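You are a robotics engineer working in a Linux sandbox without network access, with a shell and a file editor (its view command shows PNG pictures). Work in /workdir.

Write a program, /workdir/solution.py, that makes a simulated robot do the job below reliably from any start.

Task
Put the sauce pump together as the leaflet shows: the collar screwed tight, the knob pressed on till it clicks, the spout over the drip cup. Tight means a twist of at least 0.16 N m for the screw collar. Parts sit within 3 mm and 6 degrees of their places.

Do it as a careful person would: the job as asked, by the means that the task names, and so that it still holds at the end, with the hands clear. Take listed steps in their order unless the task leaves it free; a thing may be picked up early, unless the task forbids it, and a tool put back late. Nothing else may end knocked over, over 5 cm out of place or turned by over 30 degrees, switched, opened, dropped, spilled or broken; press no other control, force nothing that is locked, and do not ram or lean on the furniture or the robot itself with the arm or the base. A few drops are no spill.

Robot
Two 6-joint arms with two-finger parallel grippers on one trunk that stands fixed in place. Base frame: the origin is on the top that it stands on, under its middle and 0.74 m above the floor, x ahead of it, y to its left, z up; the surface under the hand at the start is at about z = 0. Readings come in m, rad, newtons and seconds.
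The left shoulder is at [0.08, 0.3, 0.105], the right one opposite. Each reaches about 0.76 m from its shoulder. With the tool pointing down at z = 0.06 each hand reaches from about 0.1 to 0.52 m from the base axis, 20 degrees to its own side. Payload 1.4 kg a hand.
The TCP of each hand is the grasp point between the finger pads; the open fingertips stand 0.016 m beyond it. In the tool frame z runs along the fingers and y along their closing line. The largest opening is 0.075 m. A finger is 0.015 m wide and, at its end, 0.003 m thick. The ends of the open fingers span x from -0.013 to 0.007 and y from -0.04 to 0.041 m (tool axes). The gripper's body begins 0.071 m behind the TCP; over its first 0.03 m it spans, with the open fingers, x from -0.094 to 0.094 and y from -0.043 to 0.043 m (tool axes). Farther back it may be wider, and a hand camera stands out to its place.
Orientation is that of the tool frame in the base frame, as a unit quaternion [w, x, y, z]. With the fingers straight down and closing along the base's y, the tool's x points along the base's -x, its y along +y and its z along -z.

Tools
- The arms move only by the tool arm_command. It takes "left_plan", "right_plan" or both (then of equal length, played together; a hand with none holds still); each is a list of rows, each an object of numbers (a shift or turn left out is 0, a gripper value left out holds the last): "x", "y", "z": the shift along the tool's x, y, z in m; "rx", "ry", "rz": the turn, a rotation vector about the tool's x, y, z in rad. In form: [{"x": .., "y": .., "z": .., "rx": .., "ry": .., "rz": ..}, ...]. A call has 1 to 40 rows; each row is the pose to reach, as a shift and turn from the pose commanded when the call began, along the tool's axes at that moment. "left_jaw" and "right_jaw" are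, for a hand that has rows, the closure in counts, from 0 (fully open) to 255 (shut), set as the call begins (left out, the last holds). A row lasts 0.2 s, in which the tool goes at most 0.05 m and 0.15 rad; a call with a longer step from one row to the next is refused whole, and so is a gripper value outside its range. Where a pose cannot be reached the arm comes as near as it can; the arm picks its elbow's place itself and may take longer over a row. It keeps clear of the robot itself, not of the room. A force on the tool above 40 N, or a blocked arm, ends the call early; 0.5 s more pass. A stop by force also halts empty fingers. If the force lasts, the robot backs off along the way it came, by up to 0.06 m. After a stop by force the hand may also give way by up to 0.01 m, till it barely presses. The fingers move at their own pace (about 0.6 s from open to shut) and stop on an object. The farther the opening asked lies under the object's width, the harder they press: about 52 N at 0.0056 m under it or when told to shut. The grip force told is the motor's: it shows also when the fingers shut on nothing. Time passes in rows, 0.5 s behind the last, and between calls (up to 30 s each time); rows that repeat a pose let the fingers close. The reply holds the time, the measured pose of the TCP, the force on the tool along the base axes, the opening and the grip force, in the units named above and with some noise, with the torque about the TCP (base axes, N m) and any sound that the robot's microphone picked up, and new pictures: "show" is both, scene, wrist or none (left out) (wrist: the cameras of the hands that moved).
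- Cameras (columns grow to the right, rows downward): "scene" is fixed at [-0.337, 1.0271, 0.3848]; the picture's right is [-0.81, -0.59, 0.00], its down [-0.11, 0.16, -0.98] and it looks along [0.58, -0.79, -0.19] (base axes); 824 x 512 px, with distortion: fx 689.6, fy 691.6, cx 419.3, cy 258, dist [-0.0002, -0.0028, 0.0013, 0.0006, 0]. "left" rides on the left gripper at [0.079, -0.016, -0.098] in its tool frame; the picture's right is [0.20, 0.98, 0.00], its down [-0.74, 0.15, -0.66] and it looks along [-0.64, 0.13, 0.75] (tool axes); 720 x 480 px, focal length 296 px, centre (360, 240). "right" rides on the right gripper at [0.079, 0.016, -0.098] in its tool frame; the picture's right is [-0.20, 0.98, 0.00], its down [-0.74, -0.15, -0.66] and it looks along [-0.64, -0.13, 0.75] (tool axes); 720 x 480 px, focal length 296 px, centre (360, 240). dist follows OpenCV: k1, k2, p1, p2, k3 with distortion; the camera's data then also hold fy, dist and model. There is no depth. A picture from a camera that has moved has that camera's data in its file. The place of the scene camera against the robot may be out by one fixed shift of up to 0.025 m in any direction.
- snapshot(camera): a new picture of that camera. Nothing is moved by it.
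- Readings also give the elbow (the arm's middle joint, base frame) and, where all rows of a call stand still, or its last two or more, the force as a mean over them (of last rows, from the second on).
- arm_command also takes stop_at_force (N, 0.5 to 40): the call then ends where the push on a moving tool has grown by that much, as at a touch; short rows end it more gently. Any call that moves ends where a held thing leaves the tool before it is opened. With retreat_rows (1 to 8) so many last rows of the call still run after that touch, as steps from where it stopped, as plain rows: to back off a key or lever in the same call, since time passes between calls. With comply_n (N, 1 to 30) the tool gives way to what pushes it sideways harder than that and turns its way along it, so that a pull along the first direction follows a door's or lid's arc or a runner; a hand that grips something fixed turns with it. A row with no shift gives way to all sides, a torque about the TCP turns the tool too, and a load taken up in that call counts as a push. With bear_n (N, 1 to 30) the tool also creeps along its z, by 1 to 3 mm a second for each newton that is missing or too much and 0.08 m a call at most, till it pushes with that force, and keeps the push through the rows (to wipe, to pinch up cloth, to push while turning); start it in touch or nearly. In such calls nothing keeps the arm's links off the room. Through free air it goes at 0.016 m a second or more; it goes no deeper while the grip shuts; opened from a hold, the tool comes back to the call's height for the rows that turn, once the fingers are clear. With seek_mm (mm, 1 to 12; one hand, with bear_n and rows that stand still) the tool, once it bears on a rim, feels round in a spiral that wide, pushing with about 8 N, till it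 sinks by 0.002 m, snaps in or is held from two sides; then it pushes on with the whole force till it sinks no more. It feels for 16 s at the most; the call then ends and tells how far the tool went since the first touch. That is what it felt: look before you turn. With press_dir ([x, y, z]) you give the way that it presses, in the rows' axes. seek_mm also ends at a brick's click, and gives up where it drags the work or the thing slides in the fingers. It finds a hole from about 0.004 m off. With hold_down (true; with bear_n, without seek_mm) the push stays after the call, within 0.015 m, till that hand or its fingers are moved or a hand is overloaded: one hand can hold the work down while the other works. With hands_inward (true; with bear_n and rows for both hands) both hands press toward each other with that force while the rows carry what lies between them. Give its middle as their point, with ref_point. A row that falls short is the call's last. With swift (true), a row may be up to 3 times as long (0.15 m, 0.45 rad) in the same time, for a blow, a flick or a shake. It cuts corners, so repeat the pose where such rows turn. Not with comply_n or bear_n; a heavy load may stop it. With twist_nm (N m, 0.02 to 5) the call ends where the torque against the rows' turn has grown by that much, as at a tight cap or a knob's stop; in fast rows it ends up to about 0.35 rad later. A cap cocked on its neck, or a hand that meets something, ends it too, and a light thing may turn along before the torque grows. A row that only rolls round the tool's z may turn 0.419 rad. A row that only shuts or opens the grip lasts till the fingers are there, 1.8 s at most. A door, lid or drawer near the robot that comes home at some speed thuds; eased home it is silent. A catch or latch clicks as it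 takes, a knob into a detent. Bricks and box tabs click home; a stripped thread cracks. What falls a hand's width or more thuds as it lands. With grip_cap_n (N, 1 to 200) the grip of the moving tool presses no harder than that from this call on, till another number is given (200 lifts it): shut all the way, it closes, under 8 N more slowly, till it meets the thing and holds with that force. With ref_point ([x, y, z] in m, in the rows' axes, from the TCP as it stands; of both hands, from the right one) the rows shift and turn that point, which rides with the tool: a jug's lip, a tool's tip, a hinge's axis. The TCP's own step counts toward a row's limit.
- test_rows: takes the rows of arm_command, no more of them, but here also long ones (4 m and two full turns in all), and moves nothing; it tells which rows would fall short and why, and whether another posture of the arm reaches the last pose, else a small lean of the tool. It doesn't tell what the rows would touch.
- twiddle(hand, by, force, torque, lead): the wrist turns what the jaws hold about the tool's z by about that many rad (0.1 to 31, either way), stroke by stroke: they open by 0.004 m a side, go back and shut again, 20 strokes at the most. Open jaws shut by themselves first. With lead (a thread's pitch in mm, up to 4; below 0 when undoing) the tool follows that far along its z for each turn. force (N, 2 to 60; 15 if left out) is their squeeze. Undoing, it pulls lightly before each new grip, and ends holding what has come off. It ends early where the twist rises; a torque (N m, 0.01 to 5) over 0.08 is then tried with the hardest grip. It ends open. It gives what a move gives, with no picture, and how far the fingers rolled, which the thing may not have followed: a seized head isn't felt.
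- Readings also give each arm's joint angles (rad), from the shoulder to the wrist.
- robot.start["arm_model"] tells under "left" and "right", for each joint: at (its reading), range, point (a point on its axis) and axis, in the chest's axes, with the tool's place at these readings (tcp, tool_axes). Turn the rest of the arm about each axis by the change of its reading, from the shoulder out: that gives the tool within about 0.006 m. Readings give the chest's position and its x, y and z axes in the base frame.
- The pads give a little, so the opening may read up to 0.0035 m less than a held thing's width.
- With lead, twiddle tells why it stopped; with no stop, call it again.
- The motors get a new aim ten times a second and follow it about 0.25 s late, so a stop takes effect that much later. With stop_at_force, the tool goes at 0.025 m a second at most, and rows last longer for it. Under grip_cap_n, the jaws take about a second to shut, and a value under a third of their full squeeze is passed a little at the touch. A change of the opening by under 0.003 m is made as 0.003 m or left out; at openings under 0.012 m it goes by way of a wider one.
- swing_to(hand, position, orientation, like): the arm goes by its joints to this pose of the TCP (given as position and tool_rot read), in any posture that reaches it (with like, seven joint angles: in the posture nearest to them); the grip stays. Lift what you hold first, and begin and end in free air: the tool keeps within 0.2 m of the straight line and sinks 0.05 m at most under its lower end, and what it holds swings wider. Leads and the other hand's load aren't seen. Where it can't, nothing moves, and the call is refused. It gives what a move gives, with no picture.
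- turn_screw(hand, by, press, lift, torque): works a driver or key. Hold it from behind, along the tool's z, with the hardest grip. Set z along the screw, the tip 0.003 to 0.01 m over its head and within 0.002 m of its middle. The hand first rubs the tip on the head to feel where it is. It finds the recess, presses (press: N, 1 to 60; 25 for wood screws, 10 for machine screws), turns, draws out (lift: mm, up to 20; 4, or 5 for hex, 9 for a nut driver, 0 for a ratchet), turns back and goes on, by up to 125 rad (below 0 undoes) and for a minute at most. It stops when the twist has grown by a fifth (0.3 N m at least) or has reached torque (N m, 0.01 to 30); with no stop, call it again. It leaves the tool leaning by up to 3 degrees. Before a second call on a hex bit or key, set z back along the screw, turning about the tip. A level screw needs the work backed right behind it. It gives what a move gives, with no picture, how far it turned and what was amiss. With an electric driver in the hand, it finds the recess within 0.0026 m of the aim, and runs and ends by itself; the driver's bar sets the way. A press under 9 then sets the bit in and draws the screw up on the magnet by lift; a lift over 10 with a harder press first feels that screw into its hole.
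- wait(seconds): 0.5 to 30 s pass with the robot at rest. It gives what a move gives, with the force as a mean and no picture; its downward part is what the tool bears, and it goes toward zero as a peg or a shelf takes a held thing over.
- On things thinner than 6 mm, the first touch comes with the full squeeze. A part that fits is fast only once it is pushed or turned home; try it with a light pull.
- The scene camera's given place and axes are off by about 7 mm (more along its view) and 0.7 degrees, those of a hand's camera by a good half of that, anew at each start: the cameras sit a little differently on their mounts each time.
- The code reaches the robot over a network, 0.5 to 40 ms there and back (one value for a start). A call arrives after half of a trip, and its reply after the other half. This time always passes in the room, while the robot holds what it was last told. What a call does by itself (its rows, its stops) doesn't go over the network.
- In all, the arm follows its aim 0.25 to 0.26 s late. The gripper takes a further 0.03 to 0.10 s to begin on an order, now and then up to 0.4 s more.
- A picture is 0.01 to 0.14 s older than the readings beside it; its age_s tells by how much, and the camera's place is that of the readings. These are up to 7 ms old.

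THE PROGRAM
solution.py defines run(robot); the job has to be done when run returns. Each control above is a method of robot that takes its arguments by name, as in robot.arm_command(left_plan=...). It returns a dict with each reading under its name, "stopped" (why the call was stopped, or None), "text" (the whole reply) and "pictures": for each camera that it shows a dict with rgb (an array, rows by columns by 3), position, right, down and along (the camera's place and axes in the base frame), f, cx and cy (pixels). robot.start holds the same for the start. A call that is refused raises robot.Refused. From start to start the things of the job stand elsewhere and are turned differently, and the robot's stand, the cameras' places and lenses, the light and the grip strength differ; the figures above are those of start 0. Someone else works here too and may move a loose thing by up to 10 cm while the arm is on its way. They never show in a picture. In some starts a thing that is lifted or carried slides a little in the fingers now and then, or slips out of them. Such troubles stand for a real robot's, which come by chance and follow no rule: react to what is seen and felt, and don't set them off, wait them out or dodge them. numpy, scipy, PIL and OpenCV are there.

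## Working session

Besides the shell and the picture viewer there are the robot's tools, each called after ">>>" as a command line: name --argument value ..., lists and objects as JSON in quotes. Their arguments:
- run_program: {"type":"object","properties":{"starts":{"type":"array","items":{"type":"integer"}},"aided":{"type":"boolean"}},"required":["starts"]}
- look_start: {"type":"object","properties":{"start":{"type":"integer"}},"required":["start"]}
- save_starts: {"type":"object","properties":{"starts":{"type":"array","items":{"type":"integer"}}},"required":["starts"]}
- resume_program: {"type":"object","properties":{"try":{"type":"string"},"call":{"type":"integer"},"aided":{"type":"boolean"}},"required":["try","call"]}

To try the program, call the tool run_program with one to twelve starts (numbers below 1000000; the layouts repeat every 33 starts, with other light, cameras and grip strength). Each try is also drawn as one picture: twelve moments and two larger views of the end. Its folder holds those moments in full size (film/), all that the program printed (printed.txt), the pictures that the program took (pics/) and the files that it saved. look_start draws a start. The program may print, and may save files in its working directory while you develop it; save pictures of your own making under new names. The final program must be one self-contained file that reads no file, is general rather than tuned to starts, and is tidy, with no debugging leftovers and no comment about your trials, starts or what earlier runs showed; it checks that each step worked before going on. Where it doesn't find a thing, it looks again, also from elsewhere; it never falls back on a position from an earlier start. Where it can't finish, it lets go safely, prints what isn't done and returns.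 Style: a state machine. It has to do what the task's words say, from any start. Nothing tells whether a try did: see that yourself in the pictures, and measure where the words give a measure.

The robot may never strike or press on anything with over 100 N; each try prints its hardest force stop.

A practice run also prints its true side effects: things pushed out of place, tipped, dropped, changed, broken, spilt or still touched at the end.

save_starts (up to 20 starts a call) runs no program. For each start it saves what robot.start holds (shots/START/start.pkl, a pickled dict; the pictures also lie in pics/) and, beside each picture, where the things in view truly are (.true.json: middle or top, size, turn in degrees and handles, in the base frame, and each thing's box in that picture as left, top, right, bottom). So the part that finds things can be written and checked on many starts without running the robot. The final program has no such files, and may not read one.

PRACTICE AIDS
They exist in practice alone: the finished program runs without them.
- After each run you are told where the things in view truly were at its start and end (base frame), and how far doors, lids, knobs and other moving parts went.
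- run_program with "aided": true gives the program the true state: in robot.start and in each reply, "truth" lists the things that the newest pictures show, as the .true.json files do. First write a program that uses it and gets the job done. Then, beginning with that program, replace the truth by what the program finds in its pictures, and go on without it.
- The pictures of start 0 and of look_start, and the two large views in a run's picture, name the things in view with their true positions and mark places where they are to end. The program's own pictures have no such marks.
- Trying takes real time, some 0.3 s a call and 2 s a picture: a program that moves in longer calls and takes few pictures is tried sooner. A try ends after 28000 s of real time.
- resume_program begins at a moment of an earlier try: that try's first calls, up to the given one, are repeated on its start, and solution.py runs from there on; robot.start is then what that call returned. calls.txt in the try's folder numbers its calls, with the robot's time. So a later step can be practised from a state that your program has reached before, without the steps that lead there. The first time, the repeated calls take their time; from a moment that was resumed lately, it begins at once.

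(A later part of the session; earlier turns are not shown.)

>>> run_program --starts '[3,10,14,8,25,19]' --aided true

```text
start 3: the program ran to its end; ended at 1609 s after 1037 calls; force stops 0; side effects: none; picture: runs/020_start3/film.png
truly, at the start (base frame, m): pump base middle [0.335, 0.111, 0.019], turned -83.0 degrees; sauce jar middle [0.367, 0.55, 0.05], turned -100.0 degrees; drip cup middle [0.222, 0.369, 0.01], turned -110.0 degrees; pump lid middle [0.343, 0.36, 0.007], turned 5.0 degrees; pump barrel middle [0.105, 0.451, 0.052], turned -161.0 degrees; valve ball middle [0.467, 0.011, 0.008], turned 36.0 degrees; pump spring middle [0.268, -0.196, 0.031], turned 54.0 degrees; pump plunger middle [0.3, -0.051, 0.043], turned -165.0 degrees; portion ring middle [0.119, 0.168, 0.007], turned 18.0 degrees; pump spout middle [0.375, -0.151, 0.077], turned -86.0 degrees; screw collar middle [0.164, -0.11, 0.009], turned 139.0 degrees; pump knob middle [0.435, -0.255, 0.014], turned -2.0 degrees; drying holder middle [0.388, -0.075, 0.029], turned -86.0 degrees; leaflet middle [0.6, 0.126, 0.133], turned -91.0 degrees
truly, at the end (base frame, m): pump base middle [0.335, 0.111, 0.019], turned -83.0 degrees; sauce jar middle [0.366, 0.116, 0.063], turned -83.0 degrees; drip cup middle [0.27, 0.103, 0.023], turned -83.0 degrees; pump lid middle [0.366, 0.116, 0.112], turned -84.0 degrees; pump barrel middle [0.388, 0.119, 0.085], turned 94.0 degrees; pump plunger middle [0.388, 0.119, 0.143], turned -138.0 degrees; portion ring middle [0.388, 0.119, 0.152], turned 24.0 degrees; pump spout middle [0.375, -0.151, 0.077], turned -86.0 degrees; screw collar middle [0.388, 0.119, 0.136], turned -179.0 degrees; pump knob middle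 [0.388, 0.119, 0.187], turned 42.0 degrees; drying holder middle [0.388, -0.075, 0.029], turned -86.0 degrees; leaflet middle [0.6, 0.126, 0.133], turned -91.0 degrees
ob left cost 1.8 tilt 23 relay False
1534 #989 approach
   align [-0.56 -0.5   0.06] 0.5 bas0.50/56 jar0.70/30 lid0.63/87 bar0.29/85 plu0.15/10 col0.25/106 kno0.48/91 rin0.50/80
1539 #994 grasp
   at grip [-0.08 -0.31  0.53] [ 0.3   0.5  -0.15] bas0.51/84 jar0.63/39 lid0.64/90 bar0.24/92 plu0.43/14 col0.31/111 kno0.48/100 rin0.47/92
   opening 38.6 of 39.6 46.1
1544 #997 press
   press 2 z -2.2 [0.26 0.57] [  1.37   0.75 -59.98] [ 0.48 -0.56  5.65] 
   press 4 z -2.1 [0.01 0.11] [  1.39   0.74 -60.08] [-1.04  0.24  1.48] 
   press 6 z -2.2 [-0.27  0.35] [  1.36   0.85 -60.08] [ 1.13 -0.89  3.87] 
   press 8 z -2.6 [-0.22  0.49] [  1.38   0.85 -60.18] [ 1.37 -0.75  6.77] 
   press 10 z -3.0 [-0.58  0.48] [  1.25   0.8  -60.08] [ 2.01 -1.77 11.08] 
   press 12 z -3.1 [-0.53  1.13] [  1.34   0.83 -59.94] [ 0.92 -1.37 10.73] 
   press 14 z -3.5 [-1.03  1.27] [  1.32   0.96 -60.02] [ 0.33 -0.63 10.69] 
   press 16 z -3.9 [-1.47  1.41] [  1.25   1.18 -60.03] [ 1.19 -0.82 15.8 ] 
   press 18 z -4.4 [-1.82  1.55] [  1.18   1.41 -60.04] [-0.45 -0.3  16.16] 
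   press 20 z -4.9 [-2.77  0.72] [  1.32   1.44 -60.12] [-1.06  0.64 17.76] 
   press 22 z -5.3 [-2.29  2.07] [  1.37   1.6  -59.96] [-1.21  0.08 19.69] 
   press 24 z -6.8 [-3.63  2.48] [  1.19   1.79 -59.99] [ 0.   -0.55 20.7 ] 
   press 24 z -7.5 [-2.84  2.43] [  1.24   1.93 -59.86] [ 0.   -0.54 23.3 ] 
   press 24 z -8.0 [-3.25  2.49] [  1.2    1.67 -59.87] [ 0.57 -1.03 23.29] 
   press 26 z -8.7 [-3.92  1.55] [  1.36   1.71 -60.06] [ 1.1  -0.75 23.74] 
   press 26 z -9.7 [-3.61  1.92] [  1.22   1.67 -59.98] [ 1.01 -0.58 23.59] 
   press 26 z -10.6 [-3.59  2.23] [  1.22   1.67 -59.97] [ 0.84 -0.74 24.03] 
   press 26 z -11.1 [-3.69  2.02] [  1.3    1.42 -59.98] [ 1.17 -0.65 25.16] 
   press 28 z -12.0 [-3.35  1.07] [  1.34   1.7  -59.95] [-2.13  1.69 28.23] 
   press 28 z -11.8 [-3.27  1.32] [  1.3    1.41 -59.98] [ 0.89 -0.6  29.85] 
   press 30 z -12.0 [-2.77  2.13] [  1.3    1.42 -59.98] [-1.57  0.29 28.32] 
   press 32 z -12.3 [-3.22  1.72] [  1.34   1.3  -59.97] [-1.23  0.33 29.89] 
   ease 30 z -6.2 [-1.8  -0.23 27.8 ]
   ease 26 z -5.9 [ 0.79 -1.52 25.37]
   ease 22 z -5.6 [-1.41 -0.24 21.14]
   ease 18 z -3.4 [-0.58 -0.13 21.42]
   ease 14 z -1.0 [-0.67 -0.07 19.72]
   ease 10 z -0.2 [ 1.09 -1.41 14.25]
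   ease 6 z 0.4 [-2.2   0.95  5.19]
   ease 2 z 1.6 [ 0.71 -0.89  0.67]
Trouble in 'press' with the knob: it does not click
1597 #1029 give_up
1603 #1033 finish
Not done: knob, spout
cpu 82 s, 275 MB

start 10: the program ran to its end; ended at 1067 s after 863 calls; force stops 0; side effects: none; picture: runs/020_start10/film.png
truly, at the start (base frame, m): pump base middle [0.342, 0.039, 0.019], turned 88.0 degrees; sauce jar middle [0.378, 0.386, 0.05], turned -114.0 degrees; drip cup middle [0.166, 0.113, 0.01], turned -132.0 degrees; pump lid middle [0.399, 0.233, 0.007], turned -94.0 degrees; pump barrel middle [0.225, 0.257, 0.052], turned 118.0 degrees; valve ball middle [0.464, 0.165, 0.008], turned 14.0 degrees; pump spring middle [0.42, 0.135, 0.031], turned -14.0 degrees; pump plunger middle [0.519, -0.239, 0.043], turned 122.0 degrees; portion ring middle [0.398, -0.38, 0.007], turned -154.0 degrees; pump spout middle [0.38, -0.292, 0.077], turned -94.0 degrees; screw collar middle [0.135, -0.235, 0.009], turned -93.0 degrees; pump knob middle [0.178, -0.098, 0.014], turned -76.0 degrees; drying holder middle [0.401, -0.218, 0.029], turned -92.0 degrees; leaflet middle [0.602, 0.073, 0.133], turned -89.0 degrees
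truly, at the end (base frame, m): pump base middle [0.341, 0.039, 0.019], turned 88.0 degrees; sauce jar middle [0.312, 0.041, 0.063], turned -92.0 degrees; drip cup middle [0.408, 0.036, 0.023], turned -92.0 degrees; pump lid middle [0.312, 0.041, 0.112], turned 87.0 degrees; pump barrel middle [0.29, 0.043, 0.085], turned 87.0 degrees; pump spring middle [0.29, 0.044, 0.069], turned 7.0 degrees; pump plunger middle [0.34, -0.102, 0.009], turned 9.0 degrees; portion ring middle [0.398, -0.38, 0.007], turned -154.0 degrees; pump spout middle [0.38, -0.292, 0.077], turned -94.0 degrees; screw collar middle [0.135, -0.235, 0.009], turned -93.0 degrees; pump knob middle [0.178, -0.098, 0.014], turned -76.0 degrees; drying holder middle [0.401, -0.218, 0.029], turned -92.0 degrees; leaflet middle [0.602, 0.073, 0.133], turned -89.0 degrees
/60
   align [ 3.05 -2.13 -1.82] 1.4 plu0.19/144 bas0.06/60 jar0.04/85 lid0.18/218 bar0.04/211 cup0.05/58
   to 38.1: 39.2 [ 4.23 -0.91] [-0.82 -1.01  0.09] 1.2 N
   to 34.1: 35.9 [5.5  2.11] [-0.05 -1.4   0.02] 0.8 N
   seen 39.2 plu0.26/141 bas0.04/48 jar0.08/89 lid0.12/196 bar0.01/145 cup0.08/55
   to 8.0: 19.9 [ 7.9  11.37] [ 2.98 -2.04  0.23] -0.8 N
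   to 17.4: 24.5 [6.21 7.74] [ 2.41 -1.21 -0.44] -3.2 N
   to 22.0: 26.5 [3.4 5.1] [ 1.59 -0.72 -0.35] -2.7 N
   to 24.0: 27.6 [2.22 3.67] [ 1.06 -0.5  -0.11] -4.1 N
   to 25.1: 27.9 [1.73 2.79] [ 0.82 -0.27 -0.2 ] -4.3 N
   to 25.4: 27.9 [1.36 3.02] [ 1.1  -0.35 -0.04] -2.1 N
   to 25.4: 27.3 [1.57 2.69] [ 1.02 -0.28  0.08] -0.6 N
   to 24.8: 26.5 [1.75 3.71] [ 1.15 -0.33  0.1 ] -0.6 N
   to 24.0: 26.1 [2.12 3.62] [ 1.09 -0.3   0.26] -0.7 N
   down 24.9 plu0.04/111 jar0.05/72 lid0.14/223 bar0.07/230 cup0.25/14
Trouble in 'insert' with the plunger: it sticks on the way down
601 #412 take_up
604 #414 resume
604 #414 carry
608 #417 insert
   align [-1.06 -0.9   0.03] 1.0 plu0.15/149 jar0.67/9 lid0.57/193 bar0.38/145
   align [ 0.28  0.63 -1.03] 0.4 plu0.15/154 jar0.53/12 lid0.50/197 bar0.39/149
   to 38.1: 38.4 [0.44 0.42] [-0.09  0.13 -0.39] 0.4 N
   to 34.1: 33.8 [-0.05  0.36] [-0.05  0.15 -0.26] 0.7 N
   seen 33.4 plu0.02/120 jar0.50/17 lid0.60/221 bar0.31/204
   to 8.0: 8.2 [ 1.5  -0.88] [-0.29 -0.25 -0.16] -1.2 N
   to 5.7: 6.8 [0.58 0.63] [ 0.21 -0.23  0.14] 1.9 N
   to 4.3: 4.5 [1.13 0.62] [ 0.32 -0.28  0.03] 1.0 N
   to 3.0: 3.3 [0.72 0.13] [ 0.18 -0.19  0.09] 1.9 N
   down 3.1 plu0.02/40 jar0.66/53 lid0.56/315 bar0.17/172 cup0.84/14
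629 #430 release
635 #433 check
   seated [0. 0. 0. 0. 0. 0.] jar0.63/49 lid0.65/313 bar0.39/174 plu0.15/68 cup0.80/34 
Trouble in 'check' with the plunger: it is not on its seat
645 #443 back_away
648 #444 resume
648 #444 find_again
670 #462 survey
  missing ['plunger']
Trouble in 'survey' with the plunger: it is not found
717 #517 survey
  missing ['plunger']
Trouble in 'survey' with the plunger: it is not found
795 #595 survey
  missing ['plunger']
Trouble in 'survey' with the plunger: it is not found
848 #649 survey
  missing ['plunger']
Trouble in 'survey' with the plunger: it is not found
927 #727 survey
  missing ['plunger']
Trouble in 'survey' with the plunger: it is not found
980 #781 survey
  missing ['plunger']
Trouble in 'survey' with the plunger: it is not found
1059 #859 give_up
1059 #859 finish
Not done: plunger, collar, ring, knob, spout
cpu 86 s, 302 MB

start 14: the program ran to its end; ended at 1433 s after 958 calls; force stops 0; side effects: none; picture: runs/020_start14/film.png
truly, at the start (base frame, m): pump base middle [0.292, 0.187, 0.019], turned -91.0 degrees; sauce jar middle [0.516, 0.499, 0.05], turned -82.0 degrees; drip cup middle [0.157, 0.338, 0.01], turned -36.0 degrees; pump lid middle [0.403, 0.366, 0.007], turned -149.0 degrees; pump barrel middle [0.188, 0.479, 0.052], turned 94.0 degrees; pump plunger middle [0.439, 0.209, 0.043], turned 141.0 degrees; portion ring middle [0.216, -0.081, 0.007], turned -22.0 degrees; pump spout middle [0.369, -0.196, 0.077], turned -90.0 degrees; screw collar middle [0.087, 0.133, 0.009], turned -42.0 degrees; pump knob middle [0.14, -0.176, 0.014], turned 42.0 degrees; drying holder middle [0.386, -0.121, 0.029], turned -90.0 degrees; leaflet middle [0.594, 0.165, 0.133], turned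 -92.0 degrees
truly, at the end (base frame, m): pump base middle [0.293, 0.187, 0.019], turned -91.0 degrees; sauce jar middle [0.323, 0.186, 0.063], turned -91.0 degrees; drip cup middle [0.227, 0.188, 0.023], turned -91.0 degrees; pump lid middle [0.324, 0.187, 0.112], turned -92.0 degrees; pump barrel middle [0.346, 0.186, 0.085], turned -3.0 degrees; pump plunger middle [0.345, 0.186, 0.143], turned -147.0 degrees; portion ring middle [0.346, 0.186, 0.152], turned 25.0 degrees; pump spout middle [0.369, -0.196, 0.077], turned -90.0 degrees; screw collar middle [0.346, 0.186, 0.136], turned -11.0 degrees; pump knob middle [0.345, 0.186, 0.187], turned 136.0 degrees; drying holder middle [0.386, -0.121, 0.029], turned -90.0 degrees
111 bar0.29/86 plu0.31/8 col0.13/101 kno0.54/91 rin0.56/75 
1365 #911 resume
1365 #911 choose
  knob left cost 1.8 tilt 23 relay False
1365 #911 approach
   align [-0.84  0.18  0.86] 0.2 bas0.77/29 lid0.73/116 bar0.29/88 plu0.25/8 col0.11/98 kno0.56/90 rin0.52/74
1369 #916 grasp
   at grip [ 1.13  0.35 -0.83] [ 0.39  0.37 -0.03] bas0.60/30 lid0.78/119 bar0.27/98 plu0.37/14 col0.22/110 kno0.55/99 rin0.51/90
   opening 38.6 of 39.6 47.5
1374 #919 press
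   press 2 z -2.6 [-0.3  0.2] [  1.14   1.6  -74.98] [ 1.67 -1.08  6.51] 
   press 4 z -2.7 [-0.1   0.61] [  0.96   1.63 -74.89] [ 0.84 -1.55  6.58] 
   press 6 z -2.8 [-0.07  0.54] [  0.96   1.63 -74.88] [-0.08 -0.3   5.22] 
   press 8 z -3.1 [-0.35  0.37] [  0.98   1.64 -74.99] [ 1.57 -0.77 10.06] 
   press 10 z -3.2 [-0.67 -0.21] [  0.92   1.75 -74.99] [-0.06  0.43  9.93] 
   press 12 z -3.6 [-0.65  0.12] [  0.93   1.74 -74.99] [ 0.84 -0.43 15.12] 
   press 14 z -3.8 [-0.74  0.23] [  0.89   1.75 -74.86] [-1.15  0.48 14.61] 
   press 16 z -4.2 [-0.89 -0.23] [  1.09   1.7  -74.95] [-0.78  0.13 18.23] 
   press 18 z -4.2 [-1.41  0.29] [  1.01   1.79 -74.84] [ 0.61  0.07 19.74] 
   press 20 z -5.3 [-1.55  0.87] [  1.     2.09 -74.91] [-1.21  0.17 18.4 ] 
   press 20 z -4.7 [-1.55  0.47] [  1.     2.09 -74.91] [-0.72  0.09 17.76] 
   press 22 z -4.7 [-1.99  1.18] [  1.08   1.97 -74.92] [ 0.11 -0.1  19.01] 
   press 24 z -6.1 [-1.68  0.46] [  1.03   2.39 -75.11] [-0.21  0.68 18.72] 
   press 24 z -6.5 [-2.43  1.53] [  0.95   2.19 -74.91] [ 0.62  0.25 20.96] 
   press 26 z -8.1 [-2.48  1.79] [  0.91   2.45 -74.77] [ 0.55 -0.1  20.52] 
   press 26 z -9.0 [-3.08  1.61] [  0.93   2.47 -74.88] [ 0.53 -0.12 21.79] 
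   press 26 z -9.9 [-2.96  1.92] [  0.91   2.45 -74.77] [ 0.59 -0.38 24.25] 
   press 26 z -10.0 [-2.63  2.12] [  0.94   2.33 -74.66] [ 0.26 -0.17 25.13] 
   press 28 z -10.4 [-2.68  2.3 ] [  0.93   2.18 -74.79] [ 0.49 -0.66 29.26] 
   press 30 z -10.6 [-2.29  1.32] [  1.03   2.24 -74.76] [-1.49  0.53 29.58] 
   press 32 z -11.2 [-1.97  2.36] [  1.08   2.28 -74.52] [-2.78  0.86 31.28] 
   ease 30 z -10.5 [-0.04  0.08 28.65]
   ease 26 z -10.5 [-1.99  0.85 25.57]
   ease 22 z -9.8 [-0.17  0.   22.85]
   ease 18 z -7.6 [-0.28  0.09 20.12]
   ease 14 z -5.2 [-1.38  0.66 18.34]
   ease 10 z -3.9 [-0.21  0.51 10.49]
   ease 6 z -3.3 [-1.11  1.27  2.79]
   ease 2 z -2.5 [ 0.45 -0.47  0.71]
Trouble in 'press' with the knob: it does not click
1423 #950 give_up
1428 #954 finish
Not done: knob, spout
cpu 75 s, 297 MB

start 8: the program ran to its end; ended at 941 s after 2573 calls; force stops 13, the hardest at 49 N; side effects: none; picture: runs/020_start8/film.png
truly, at the start (base frame, m): pump base middle [0.254, -0.028, 0.019], turned -6.0 degrees; sauce jar middle [0.326, 0.411, 0.05], turned -23.0 degrees; drip cup middle [0.098, 0.136, 0.01], turned -49.0 degrees; pump lid middle [0.404, 0.206, 0.007], turned 100.0 degrees; pump barrel middle [0.289, 0.215, 0.052], turned 100.0 degrees; valve ball middle [0.327, -0.345, 0.008], turned -6.0 degrees; pump spring middle [0.239, -0.382, 0.031], turned -82.0 degrees; pump plunger middle [0.301, -0.283, 0.043], turned -49.0 degrees; portion ring middle [0.413, -0.359, 0.007], turned -170.0 degrees; pump spout middle [0.416, -0.223, 0.077], turned -129.0 degrees; screw collar middle [0.105, -0.134, 0.009], turned 141.0 degrees; pump knob middle [0.232, -0.239, 0.014], turned -58.0 degrees; drying holder middle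 [0.433, -0.165, 0.029], turned -93.0 degrees; leaflet middle [0.588, -0.023, 0.133], turned -90.0 degrees
truly, at the end (base frame, m): pump base middle [0.253, -0.027, 0.019], turned -6.0 degrees; sauce jar middle [0.256, 0.004, 0.063], turned 174.0 degrees; drip cup middle [0.246, -0.092, 0.023], turned -6.0 degrees; pump lid middle [0.255, 0.005, 0.112], turned -6.0 degrees; pump barrel middle [0.257, 0.027, 0.085], turned 84.0 degrees; pump spring middle [0.391, -0.092, 0.011], turned 177.0 degrees; pump plunger middle [0.301, -0.283, 0.043], turned -49.0 degrees; portion ring middle [0.413, -0.359, 0.007], turned -170.0 degrees; pump spout middle [0.416, -0.223, 0.077], turned -129.0 degrees; screw collar middle [0.105, -0.134, 0.009], turned 141.0 degrees; pump knob middle [0.232, -0.239, 0.014], turned -58.0 degrees; drying holder middle [0.433, -0.165, 0.029], turned -93.0 degrees; leaflet middle [0.588, -0.023, 0.133], turned -90.0 degrees
74/21 bar0.27/44
   align [ 0.01 -0.39  0.34] 0.6 spr0.13/88 bar0.22/57
    stopped in row 29 (right hand): the force on the tool passed its limit at 46 N (the readings are from after the stop); the commanded pose is now the measured one
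    stopped in row 34 (right hand): the force on the tool passed its limit at 45 N (the readings are from after the stop); the commanded pose is now the measured one
    out of reach
Trouble in 'insert' with the spring: out of reach
661 #454 take_up
663 #456 resume
663 #456 carry
675 #499 insert
   align [ 0.41 -3.53 -1.46] 0.4 spr0.19/88 lid0.76/9 bar0.43/37
   align [-0.43 -0.2  -0.1 ] 0.2 spr0.09/90 lid0.79/7 bar0.22/53
    stopped in row 28 (right hand): the force on the tool passed its limit at 45 N (the readings are from after the stop); the commanded pose is now the measured one
    stopped in row 20 (right hand): the force on the tool passed its limit at 45 N (the readings are from after the stop); the commanded pose is now the measured one
    out of reach
   align [ 0.71 -1.93  0.02] 2.8 spr0.11/90 bar0.23/59
   align [-1.06 -2.1  -0.38] 0.3 spr0.14/93 lid0.70/13 bar0.46/44
   align [ 0.47  1.61 -0.55] 0.5 spr0.12/90 lid0.88/6 bar0.24/59
   align [ 0.33 -0.64 -0.66] 0.2 spr0.07/90 lid0.77/11 bar0.33/51
    stopped in row 24 (right hand): the force on the tool passed its limit at 46 N (the readings are from after the stop); the commanded pose is now the measured one
    stopped in row 17 (right hand): the force on the tool passed its limit at 46 N (the readings are from after the stop); the commanded pose is now the measured one
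    stopped in row 13 (right hand): the force on the tool passed its limit at 45 N (the readings are from after the stop); the commanded pose is now the measured one
Trouble in 'insert' with the spring: no clear way
747 #522 take_up
748 #523 resume
748 #523 carry
Trouble in 'carry' with the spring: no way to its place
748 #923 take_up
784 #924 resume
784 #924 carry
Trouble in 'carry' with the spring: no way to its place
784 #1264 take_up
819 #1265 resume
819 #1265 carry
Trouble in 'carry' with the spring: no way to its place
819 #1693 take_up
856 #1694 resume
856 #1694 carry
Trouble in 'carry' with the spring: no way to its place
856 #2118 take_up
896 #2119 resume
896 #2119 carry
Trouble in 'carry' with the spring: no way to its place
896 #2543 give_up
Trouble in 'give_up' with the spring: out of reach
936 #2546 finish
Not done: spring, plunger, collar, ring, knob, spout
cpu 219 s, 296 MB

start 25: the program ran to its end; ended at 1640 s after 1215 calls; force stops 0; side effects: none; picture: runs/020_start25/film.png
truly, at the start (base frame, m): pump base middle [0.276, 0.047, 0.019], turned -84.0 degrees; sauce jar middle [0.325, 0.415, 0.05], turned -35.0 degrees; drip cup middle [0.301, -0.105, 0.01], turned 136.0 degrees; pump lid middle [0.242, 0.221, 0.007], turned -83.0 degrees; pump barrel middle [0.304, 0.297, 0.052], turned -91.0 degrees; valve ball middle [0.376, -0.129, 0.016], turned -180.0 degrees; pump spring middle [0.431, -0.032, 0.031], turned 173.0 degrees; portion ring middle [0.114, -0.119, 0.007], turned -97.0 degrees; pump spout middle [0.375, -0.291, 0.077], turned -96.0 degrees; screw collar middle [0.214, -0.11, 0.009], turned -104.0 degrees; drying holder middle [0.4, -0.218, 0.029], turned -95.0 degrees; leaflet middle [0.569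, 0.086, 0.133], turned -94.0 degrees
truly, at the end (base frame, m): pump base middle [0.276, 0.047, 0.019], turned -84.0 degrees; sauce jar middle [0.305, 0.051, 0.063], turned -85.0 degrees; drip cup middle [0.211, 0.04, 0.023], turned 96.0 degrees; pump lid middle [0.305, 0.05, 0.112], turned -86.0 degrees; pump barrel middle [0.327, 0.052, 0.085], turned -178.0 degrees; pump plunger middle [0.326, 0.052, 0.143], turned -124.0 degrees; portion ring middle [0.114, -0.119, 0.007], turned -97.0 degrees; pump spout middle [0.375, -0.291, 0.077], turned -96.0 degrees; screw collar middle [0.327, 0.052, 0.136], turned -87.0 degrees; pump knob middle [0.235, -0.224, 0.014], turned -152.0 degrees; drying holder middle [0.4, -0.218, 0.029], turned -95.0 degrees; leaflet middle [0.569, 0.086, 0.133], turned -94.0 degrees
.31/57 col0.21/142
   at grip [-0.96 -0.33 -1.36] [ 0.12 -0.28 -0.08] bas0.07/112 jar0.48/75 lid0.32/329 bar0.19/118 plu0.31/54 col0.23/142
   opening 40.8 of 42.0 45.2
1058 #657 screw
   890 deg, z 3.7 [0.1  0.08 0.08 0.06 0.03 0.07 0.06 0.04 0.04 0.04 0.07 0.08 0.05 0.09 0.07 0.09 0.06 0.07 0.07 0.07 0.07 0.08 0.08 0.03 0.1  0.03] col0.24/123 bas0.32/467 jar0.48/88 lid0.27/302 bar0.22/106 plu0.35/56 cup0.42/65
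1096 #676 regrip
1106 #679 grasp
   at grip [ 1.76  0.27 -0.1 ] [-0.1  -0.46  0.15] bas0.16/149 jar0.34/81 lid0.38/302 bar0.26/109 plu0.35/61 col0.22/140
   at grip [-0.28  0.79 -1.45] [ 0.32 -0.39  0.08] bas0.19/167 jar0.42/80 lid0.39/292 bar0.27/109 plu0.39/60 col0.20/144
   opening 40.6 of 42.0 44.9
1111 #684 screw
   1055 deg, z 2.2 [0.06 0.07 0.07 0.07 0.07 0.08 0.08 0.03 0.1  0.03 0.07 0.07 0.05 0.1  0.07 0.08 0.11 0.1  0.05 0.1  0.11 0.08 0.09 0.07 0.06 0.09 0.01] col0.18/112 bas0.30/528 jar0.49/92 lid0.28/298 bar0.21/87 plu0.34/60 cup0.39/63
1148 #703 regrip
1158 #706 grasp
   at grip [ 0.05  1.98 -1.7 ] [-0.19 -0.16  0.46] bas0.11/121 jar0.48/80 lid0.34/325 bar0.31/101 plu0.25/62 col0.17/141
   at grip [ 0.22 -1.68 -0.52] [ 0.63 -0.32  0.19] bas0.11/108 jar0.45/79 lid0.33/335 bar0.28/97 plu0.28/60 col0.16/142
   at grip [-0.06  1.47 -1.05] [-0.38  0.21 -0.04] bas0.11/118 jar0.45/82 lid0.34/333 bar0.28/103 plu0.27/60 col0.17/142
   opening 41.0 of 42.0 45.0
1166 #713 screw
   1090 deg, z 1.5 [0.01 0.1  0.17 0.29 0.31 0.32 0.32 0.58] col0.15/111 bas0.57/41 lid0.46/194 bar0.31/102 plu0.34/61
1180 #722 release
1185 #725 check
   seated [0. 0. 0. 0. 0. 0.] bas0.62/36 lid0.55/202 bar0.35/106 plu0.46/64 col0.20/133 
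Trouble in 'check' with the collar: it is not on its seat
1200 #751 back_away
1202 #752 resume
1202 #752 find_again
1221 #770 survey
  missing ['collar']
Trouble in 'survey' with the collar: it is not found
1274 #848 survey
  missing ['collar']
Trouble in 'survey' with the collar: it is not found
1352 #926 survey
  missing ['collar']
Trouble in 'survey' with the collar: it is not found
1398 #974 survey
  missing ['collar']
Trouble in 'survey' with the collar: it is not found
1473 #1049 survey
  missing ['collar']
Trouble in 'survey' with the collar: it is not found
1518 #1097 survey
  missing ['collar']
Trouble in 'survey' with the collar: it is not found
1587 #1163 survey
  missing ['collar']
Trouble in 'survey' with the collar: it is not found
1633 #1211 give_up
1633 #1211 finish
Not done: collar, ring, knob, spout
cpu 99 s, 313 MB

start 19: the program ran to its end; ended at 810 s after 618 calls; force stops 0; side effects: none; picture: runs/020_start19/film.png
truly, at the start (base frame, m): pump base middle [0.265, -0.164, 0.019], turned -83.0 degrees; sauce jar middle [0.329, 0.15, 0.05], turned 53.0 degrees; drip cup middle [0.104, -0.041, 0.01], turned -112.0 degrees; pump lid middle [0.382, 0.007, 0.007], turned -154.0 degrees; pump barrel middle [0.158, 0.092, 0.052], turned 96.0 degrees; valve ball middle [0.223, -0.419, 0.008], turned 66.0 degrees; pump spring middle [0.474, -0.434, 0.031], turned -11.0 degrees; pump plunger middle [0.332, -0.542, 0.043], turned -30.0 degrees; pump spout middle [0.372, -0.455, 0.077], turned -90.0 degrees; pump knob middle [0.427, -0.145, 0.014], turned -128.0 degrees; drying holder middle [0.39, -0.38, 0.029], turned -90.0 degrees; leaflet middle [0.578, -0.18, 0.133], turned -88.0 degrees
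truly, at the end (base frame, m): pump base middle [0.265, -0.164, 0.019], turned -83.0 degrees; sauce jar middle [0.329, 0.15, 0.05], turned 53.0 degrees; drip cup middle [0.2, -0.172, 0.023], turned -82.0 degrees; pump lid middle [0.382, 0.007, 0.007], turned -154.0 degrees; pump barrel middle [0.158, 0.092, 0.052], turned 96.0 degrees; valve ball middle [0.223, -0.419, 0.008], turned 66.0 degrees; pump spring middle [0.474, -0.434, 0.031], turned -11.0 degrees; pump plunger middle [0.332, -0.542, 0.043], turned -30.0 degrees; portion ring middle [0.168, -0.551, 0.007], turned -136.0 degrees; pump spout middle [0.372, -0.455, 0.077], turned -90.0 degrees; screw collar middle [0.133, -0.468, 0.009], turned 70.0 degrees; pump knob middle [0.427, -0.145, 0.014], turned -128.0 degrees; drying holder middle [0.39, -0.38, 0.029], turned -90.0 degrees; leaflet middle [0.578, -0.18, 0.133], turned -88.0 degrees
p0.60/104 bas0.52/381 bal0.50/22
   align [-1.81 -0.47  0.78] 0.4 cup0.57/104 bas0.58/320 bal0.57/27
   align [ 0.91  0.47 -0.25] 0.6 cup0.55/106 bas0.48/431 bal0.49/22
   to 6.9: 8.3 [0.05 0.41] [ 0.2  -0.19 -0.17] 5.0 N
   to 2.9: 7.9 [-1.51  0.1 ] [-0.12  0.53 -0.36] 13.2 N
   to 14.4: 14.5 [-2.02  0.49] [-0.32  0.65 -0.21] -2.7 N
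   align [-0.96 -0.03 -0.46] 0.5 cup0.60/104 bas0.50/314 bal0.65/25
   align [ 0.94 -0.25 -0.07] 0.2 cup0.48/105 bas0.45/407 bal0.59/23
   align [-0.17 -0.09  0.46] 0.2 cup0.55/103 bas0.51/367 bal0.53/26
   to 6.9: 7.9 [-0.43 -0.28] [-0.18 -0.03  0.21] 5.3 N
   to 2.9: 7.6 [-1.82 -0.22] [-0.03  0.34 -0.07] 12.7 N
   to 14.4: 14.1 [-1.18 -0.23] [-0.17  0.34 -0.15] -2.1 N
   align [0.33 0.21 0.19] 0.3 cup0.52/105 bas0.46/426 bal0.51/24
   to 6.9: 8.4 [0.44 0.28] [-0.1  -0.21 -0.13] 6.9 N
   to 2.9: 7.8 [-0.52 -0.16] [ 0.08  0.27 -0.31] 12.4 N
   to 14.4: 14.7 [-1.04 -0.63] [-0.16  0.53 -0.25] -2.4 N
   align [-0.06 -0.38  0.31] 0.4 cup0.55/105 bas0.48/323 bal0.63/24
   to 6.9: 7.8 [-0.58 -0.19] [ 0.15  0.15 -0.26] 4.8 N
   to 2.9: 7.0 [-1.97 -0.26] [ 0.25  0.75 -0.66] 13.1 N
   to 14.4: 13.4 [-2.34 -0.43] [-0.01  0.61 -0.33] -2.3 N
   align [-0.11  0.1  -1.01] 0.4 cup0.50/105 bas0.42/384 bal0.60/17
   to 6.9: 7.7 [0.33 0.46] [-0.09 -0.25  0.26] 3.0 N
   to 2.9: 7.2 [-1.21  0.19] [-0.25  0.21  0.17] 8.8 N
   to 14.4: 15.0 [-1.17  0.12] [-0.62  0.19  0.15] -2.2 N
   align [-0.41  0.68  0.23] 0.6 cup0.53/105 bas0.51/381 bal0.57/32
   align [0.29 0.32 0.75] 0.3 cup0.49/105 bas0.49/402 bal0.65/30
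   to 6.9: 8.8 [-0.36  0.21] [ 0.23  0.38 -0.12] 5.9 N
   to 2.9: 8.1 [-2.88  0.17] [ 0.36  0.83 -0.53] 14.5 N
   to 14.4: 14.0 [-2.65 -1.1 ] [-0.12  0.72 -0.53] -2.5 N
   align [ 0.51 -0.95 -0.93] 0.7 cup0.39/105 bas0.48/425 bal0.55/35
   align [-0.73 -0.48 -0.26] 0.4 cup0.44/106 bas0.50/416 bal0.64/36
   align [ 0.13  0.27 -0.03] 0.5 cup0.45/106 bas0.51/403 bal0.60/35
   to 6.9: 9.9 [0.01 0.61] [ 0.35 -0.28  0.07] 6.2 N
   to 2.9: 9.4 [-1.34  0.42] [ 0.54  0.17 -0.47] 9.6 N
   to 14.4: 15.7 [-0.96  0.62] [ 0.45  0.32 -0.32] -2.6 N
   align [0.11 0.49 0.74] 0.5 cup0.54/105 bas0.52/404 bal0.59/28
   to 6.9: 8.7 [0.32 1.17] [ 0.08  0.17 -0.51] 4.5 N
   to 2.9: 8.2 [-1.04  0.43] [ 0.02  0.64 -0.65] 12.7 N
   to 14.4: 15.4 [-0.71 -0.32] [-0.2   0.64 -0.59] -2.2 N
Trouble in 'insert' with the cup: it does not go in
799 #610 give_up
804 #614 finish
Not done: cup, jar, lid, barrel, ball, spring, plunger, collar, ring, knob, spout
cpu 67 s, 317 MB
```

```bash
cd /workdir/runs/020_start3; n=$(grep -n "knob right\|knob left" printed.txt | head -1 | cut -d: -f1); sed -n "$n,+75p" printed.txt | cut -c1-170; grep -c . printed.txt; grep "^Trouble\|^The " printed.txt
```

```text
  knob right cost 1.7 tilt 45 relay False
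956 #601 approach
   align [0.41 0.6  0.39] 0.4 hol0.36/216 spo0.46/165 kno0.51/99
962 #606 grasp
   at grip [-0.08 -0.86  1.22] [ 0.28 -0.1   0.35] hol0.40/154 spo0.08/12 kno0.44/100
   opening 38.9 of 39.6 46.5
967 #609 lift
   held [ 0.44  0.14 -1.15  0.05 -0.34  0.63] kno0.50/90 hol0.41/138 spo0.23/56
969 #611 carry
978 #616 insert
   align [-0.07  0.66  1.8 ] 0.8 kno0.45/87 jar0.57/11 lid0.42/69 bar0.46/35 plu0.48/46 col0.35/96 rin0.47/96
   align [ 0.02  0.42 -0.11] 0.3 kno0.46/88 jar0.64/13 lid0.42/77 bar0.46/41 plu0.45/46 col0.32/103 rin0.49/93
   to 10.5: 9.1 [0.36 0.59] [ 0.27 -0.09 -0.46] 3.6 N
   to 6.5: 5.1 [0.32 0.25] [ 0.23 -0.   -0.46] 3.4 N
   seen 4.2 kno0.50/87 jar0.69/21 lid0.45/100 bar0.37/84 plu0.45/27 col0.30/117 rin0.40/102
   to 1.7: 0.1 [-0.71  0.08] [ 0.06 -0.09 -0.12] 3.1 N
   down -0.0 kno0.51/88 jar0.60/25 lid0.43/114 bar0.30/102 plu0.49/21 col0.25/114 rin0.41/98
992 #626 press
   press 2 z -1.4 [-0.6 -0.1] [ 0.24 -0.22 -0.11] [1.4  1.13 0.8 ] 
   press 2 z -2.1 [-1.51 -0.59] [-0.16 -0.18  0.13] [-2.91 -4.15 -1.23] 
   press 2 z -1.7 [-0.11  1.36] [ 0.32 -0.37 -0.09] [-1.86 -3.19 -1.14] 
   press 4 z -2.8 [-0.75  0.57] [ 0.19 -0.23 -0.3 ] [3.01 3.03 7.1 ] 
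   press 4 z -2.8 [0.1  0.27] [ 0.28 -0.31 -0.42] [2.46 2.63 7.69] 
   press 6 z -3.9 [-0.68 -0.57] [-0.03 -0.11 -0.21] [1.97 2.21 8.64] 
   press 6 z -3.4 [0.4 0.1] [ 0.22 -0.28 -0.26] [1.08 1.93 9.21] 
   press 8 z -4.2 [-0.65 -1.15] [-0.12 -0.16 -0.26] [ 1.67  1.89 10.88] 
   press 8 z -4.2 [ 0.07 -0.16] [ 0.14 -0.2  -0.15] [ 0.99  1.58 10.97] 
   press 10 z -5.6 [-1.74 -2.28] [-0.36  0.11 -0.29] [ 0.18  0.16 10.47] 
   press 10 z -5.8 [-0.9  -0.65] [ 0.01  0.04 -0.45] [ 0.4   0.12 14.23] 
   press 12 z -6.5 [-1.45 -1.46] [-0.26  0.15 -0.26] [-1.39 -2.42 11.94] 
   press 12 z -6.7 [-1.21 -1.05] [-0.21  0.06 -0.28] [-0.24 -1.55 14.78] 
   press 14 z -8.1 [-1.63 -1.94] [-0.39  0.09 -0.2 ] [ 0.62  0.32 16.66] snap
   press 14 z -8.6 [-1.73 -1.95] [-0.39  0.09 -0.2 ] [ 0.29 -0.32 17.57] snap
   press 16 z -11.0 [-2.15 -3.23] [-0.53  0.14 -0.22] [-0.37 -0.69 18.31] snap
   press 16 z -11.4 [-1.71 -3.14] [-0.53  0.34 -0.49] [-1.31 -2.74 19.06] snap
   press 18 z -12.2 [-1.9  -3.26] [-0.55  0.28 -0.35] [ 0.22 -0.35 21.94] snap
   press 18 z -12.9 [-2.   -3.07] [-0.55  0.28 -0.35] [ 0.04 -0.35 21.73] snap
   press 18 z -13.9 [-1.9  -2.88] [-0.55  0.28 -0.35] [-0.42  0.07 22.14] snap
   press 18 z -14.8 [-2.09 -2.63] [-0.4   0.23 -0.33] [-0.11 -0.1  22.26] snap
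   press 18 z -14.8 [-2.09 -2.63] [-0.4   0.23 -0.33] [-0.01 -0.29 21.75] snap
   press 20 z -16.9 [-2.31 -3.  ] [-0.55  0.28 -0.35] [-0.19  0.41 21.51] snap
   press 20 z -17.9 [-2.   -2.96] [-0.4   0.23 -0.33] [ 0.45 -0.09 24.06] snap
   press 20 z -18.0 [-2.1  -2.76] [-0.4   0.23 -0.33] [ 0.55  0.41 24.02] snap
   press 22 z -18.6 [-1.61 -3.62] [-0.55  0.28 -0.35] [ 0.58  0.63 26.15] snap
   press 22 z -18.7 [-2.2  -3.07] [-0.4   0.23 -0.33] [ 0.82  0.8  26.74] snap
   press 24 z -19.3 [-1.81 -3.33] [-0.55  0.28 -0.35] [-1.85 -2.83 24.79] snap
   press 24 z -19.3 [-2.23 -3.2 ] [-0.49  0.31 -0.22] [ 0.17 -0.19 27.63] snap
   press 26 z -20.2 [-2.55 -3.46] [-0.34  0.1  -0.31] [-1.76 -2.19 27.6 ] snap
   press 26 z -20.2 [-2.45 -3.47] [-0.38  0.08 -0.21] [-2.05 -2.6  27.  ] snap
   press 28 z -20.8 [-2.93 -3.41] [-0.49  0.31 -0.22] [-0.57 -1.19 29.95] snap
   press 30 z -21.5 [-2.77 -4.17] [-0.61  0.41 -0.38] [ 2.12  2.45 35.77] snap
   press 30 z -21.8 [-3.03 -3.95] [-0.56  0.32 -0.4 ] [ 2.05  2.4  37.07] snap
Trouble in 'press' with the knob: stopped in row 6 (right hand): the arm was blocked; the commanded pose is now the measured one
1054 #661 release
1060 #665 check
   seated [-0.02 -0.01 -2.56  0.16  0.25 -0.  ] jar0.50/35 lid0.40/182 bar0.29/93 plu0.19/13 col0.24/107 kno0.45/94 rin0.49/79 
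1060 #666 resume
1060 #666 choose
  knob left cost 1.8 tilt 23 relay False
1060 #666 approach
   align [1.   0.37 0.64] 0.3 bas0.50/77 jar0.71/30 lid0.66/76 bar0.28/87 plu0.07/10 col0.27/105 kno0.51/91 rin0.48/85
1068 #673 grasp
   at grip [0.39 0.26 0.21] [ 0.13  0.54 -0.05] bas0.55/90 jar0.67/37 lid0.63/89 bar0.26/93 plu0.42/16 col0.31/111 kno0.48/100 rin0.45/92
   opening 38.9 of 39.6 46.4
1073 #676 press
   press 2 z -3.4 [ 0.03 -0.69] [  1.11   0.23 -59.99] [-3.44  1.75 -0.1 ] 
   press 4 z -3.4 [-0.62 -0.07] [  1.13   0.12 -59.97] [ 2.59 -1.36  6.05] 
   press 6 z -3.3 [-0.61 -0.03] [  1.15   0.14 -60.08] [ 2.65 -1.22  7.06] 
   press 8 z -3.5 [-0.74 -0.1 ] [  1.11   0.25 -60.08] [0.05 0.25 3.58] 
   press 10 z -3.9 [-1.02  0.93] [  1.01   0.5  -59.95] [-2.17  0.73  3.79] 
   press 12 z -4.4 [-1.45  1.4 ] [  1.18   0.41 -60.05] [-1.21  0.2   8.11] 
   press 14 z -4.9 [-0.99  0.09] [  1.15   0.92 -60.03] [ 0.38 -0.13 14.07] 
   press 16 z -5.1 [-2.01  1.08] [  1.19   0.69 -59.9 ] [ 1.91 -1.16 15.83] 
   press 18 z -5.5 [-2.54  0.92] [  1.18   0.81 -60.01] [ 1.16 -0.57 17.93] 
   press 20 z -6.1 [-3.03  1.64] [  1.17   0.81 -60.01] [ 0.87 -0.37 19.57] 
   press 20 z -6.2 [-2.83  1.34] [  1.17   0.81 -60.01] [-0.82  0.5  18.15] 
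684
The cup is in place.
Trouble in 'approach' with the jar: the jar is not where it was
The jar is in place.
Trouble in 'insert' with the lid: it sticks on the way down
The lid is in place.
The barrel is in place.
The ball is in place.
The spring is in place.
The plunger is in place.
The collar is in place.
The ring is in place.
Trouble in 'press' with the knob: stopped in row 6 (right hand): the arm was blocked; the commanded pose is now the measured one
Trouble in 'press' with the knob: it does not click
Trouble in 'press' with the knob: it does not click
Trouble in 'press' with the knob: it does not click
Trouble in 'press' with the knob: it does not click
Trouble in 'press' with the knob: it does not click
Trouble in 'press' with the knob: it does not click
Trouble in 'press' with the knob: it does not click
```

```bash
cd /workdir; cat > dev/seg.sh <<'E'
#!/bin/bash
# seg.sh RUN PATTERN [lines] [which]
f=$(ls -d /workdir/runs/$1* | head -1); p=$f/dbg.txt; [ -f $p ] || p=$f/printed.txt
n=$(grep -n "$2" $p | sed -n "${4:-1}p" | cut -d: -f1); sed -n "$n,+${3:-30}p" $p | cut -c1-${W:-150}
E
chmod +x dev/seg.sh; for s in 3 10 14 8 25 19; do echo "== $s"; grep "^Trouble\|found" runs/020_start$s/printed.txt | uniq -c | head -8; done; dev/seg.sh 020_start19 " cup " 22; dev/seg.sh 020_start3 " jar " 14;  dev/seg.sh 020_start3 "  lid " 34
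```

```text
== 3
      1 Trouble in 'approach' with the jar: the jar is not where it was
      1   found jar [23.03 58.19 49.96]
      1 Trouble in 'insert' with the lid: it sticks on the way down
      1 Trouble in 'press' with the knob: stopped in row 6 (right hand): the arm was blocked; the commanded pose is now the measured one
      2 Trouble in 'press' with the knob: it does not click
      1   found holder [ 0.74  1.52 28.86]
      2 Trouble in 'press' with the knob: it does not click
      1   found holder [-0.2  -0.69 29.  ]
== 10
      1 Trouble in 'approach' with the lid: the spring is not where it was
      1   found spring [-2.61  0.43 31.  ]
      1 Trouble in 'check' with the lid: it does not sit right
      1 Trouble in 'insert' with the plunger: it sticks on the way down
      1 Trouble in 'check' with the plunger: it is not on its seat
      6 Trouble in 'survey' with the plunger: it is not found
== 14
      8 Trouble in 'press' with the knob: it does not click
== 8
      1 Trouble in 'approach' with the jar: the jar is not where it was
      1   found jar [-41.17 -60.45  50.04]
      1 Trouble in 'carry' with the spring: stopped in row 6 (right hand): the held thing left the tool; the commanded pose is now the measured one
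      1   found spring [  -9.82 -111.97   11.42]
      1 Trouble in 'insert' with the spring: out of reach
      1 Trouble in 'insert' with the spring: no clear way
      5 Trouble in 'carry' with the spring: no way to its place
      1 Trouble in 'give_up' with the spring: out of reach
== 25
      1 Trouble in 'approach' with the cup: the spring is not where it was
      1   found spring [ 12.71 121.66  30.9 ]
      1 Trouble in 'insert' with the barrel: it sticks on the way down
      1 Trouble in 'insert' with the barrel: it does not go in
      1 Trouble in 'check' with the collar: it is not on its seat
      7 Trouble in 'survey' with the collar: it is not found
== 19
      1 Trouble in 'approach' with the cup: no clear way
      4 Trouble in 'insert' with the cup: it sticks on the way down
      3 Trouble in 'insert' with the cup: it does not go in
  cup right cost 1.5 tilt 22 relay False
79 #82 approach
Trouble in 'approach' with the cup: no clear way
79 #139 back_away
117 #140 resume
117 #140 choose
  cup right cost 1.6 tilt 22 relay False
117 #140 approach
   align [-1.1  -0.08 -0.92] 0.2 bas0.52/79 bar0.61/84 cup0.65/134
123 #145 grasp
   at grip [-0.58  0.12  0.68] [ 0.22 -0.3  -0.14] bar0.42/37 cup0.59/176
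   opening 57.4 of 58.0 26.6
128 #148 lift
   held [ 0.66 -0.84 -0.59 -0.61 -1.13  0.6 ] cup0.44/148 bar0.54/61
130 #150 carry
133 #153 insert
   align [-1.49 -0.7  -1.42] 0.6 cup0.39/139 bas0.47/498 bal0.56/16
   align [ 1.73 -0.29  0.09] 4.0 cup0.45/138 bas0.53/472 bal0.43/19
   align [-0.73 -0.85 -0.53] 0.7 cup0.40/101 bas0.51/397 bal0.48/22
   align [-0.55  0.37 -0.01] 0.6 cup0.39/99 bas0.46/462 bal0.48/13
   to 6.9: 6.8 [-0.05  1.14] [ 0.47 -0.16  0.29] 0.3 N
   to 2.9: 4.7 [0.44 1.37] [ 0.32 -0.05  0.19] 5.7 N
   to 14.4: 14.8 [0.86 1.94] [0.06 0.08 0.12] -1.8 N
  jar left cost 0.1 tilt 8 relay False
146 #110 approach
Trouble in 'approach' with the jar: the jar is not where it was
152 #113 back_away
154 #114 resume
154 #114 find_again
  found jar [23.03 58.19 49.96]
180 #132 choose
  jar left cost 0.8 tilt 30 relay False
180 #132 approach
   align [1.22 1.04 0.21] 0.5 jar0.48/318 lid0.54/23
   align [-0.97  0.15 -1.77] 0.5 jar0.47/320 lid0.52/27
   align [0.84 0.26 2.7 ] 0.2 jar0.45/325 lid0.61/21
   align [-0.44 -0.58 -2.83] 0.6 jar0.45/319 lid0.46/23
196 #144 grasp
  lid left cost 1.7 tilt 15 relay False
235 #171 approach
   align [0.23 0.84 0.16] 0.4 lid0.52/403
243 #176 grasp
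   at grip [-1.63  0.48 -0.16] [-0.36 -0.64 -0.04] lid0.58/401 bar0.57/193
   at grip [ 1.29 -1.33 -0.2 ] [ 0.38  0.33 -0.04] lid0.55/409 bar0.53/199
   opening 56.9 of 58.0 37.8
249 #181 lift
   held [ 0.08 -1.57 -0.18 -0.19 -0.24  0.05] lid0.60/390 bar0.57/195
251 #183 carry
256 #186 insert
   align [ 0.12 -0.14 -1.04] 0.4 lid0.59/390 bas0.61/37 hol0.42/256 jar0.69/89 bal0.56/31
   to 9.5: 9.6 [-0.12  0.32] [ 0.05 -0.27 -0.34] -0.1 N
   to 5.5: 7.9 [0.88 0.42] [-0.32 -0.62 -0.06] 4.0 N
   seen 7.8 lid0.52/389 bas0.60/39 hol0.39/258 jar0.73/92 bal0.61/35
   to 5.3: 7.7 [ 0.5  -0.21] [-0.15 -0.48  0.06] 0.4 N
   to 5.2: 7.9 [ 0.52 -0.23] [-0.3  -0.26  0.28] 4.0 N
   to 5.4: 7.3 [ 0.74 -0.9 ] [-0.53 -0.26  0.25] 2.5 N
   to 4.8: 7.2 [ 0.84 -1.16] [-0.49 -0.49  0.03] 8.4 N
   to 4.7: 7.3 [ 0.9  -0.79] [-0.37 -0.36 -0.07] 4.5 N
   to 4.8: 7.3 [ 0.91 -0.77] [-0.37 -0.36 -0.07] 4.6 N
   to 4.8: 7.3 [ 0.92 -0.76] [-0.39 -0.36  0.05] 4.8 N
   to 4.8: 7.3 [ 0.83 -0.64] [-0.39 -0.36  0.05] 4.7 N
   down 7.9 lid0.58/389 bas0.60/38 hol0.41/259 jar0.65/90 bal0.64/34
Trouble in 'insert' with the lid: it sticks on the way down
282 #200 take_up
285 #202 resume
285 #202 carry
287 #205 insert
   align [-0.22  0.43 -0.4 ] 0.4 lid0.62/386 bas0.61/40 hol0.43/242 jar0.65/93 bal0.50/34
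   to 9.5: 10.3 [0.1  0.38] [0.22 0.02 0.27] 0.2 N
   to 5.5: 5.4 [0.12 0.45] [0.21 0.01 0.26] 0.2 N
   seen 4.9 lid0.60/389 bas0.63/85 hol0.43/244 jar0.75/89 bal0.61/33
   down 4.8 lid0.61/389 bas0.65/83 hol0.43/242 jar0.77/88 bal0.57/33
294 #211 release
```

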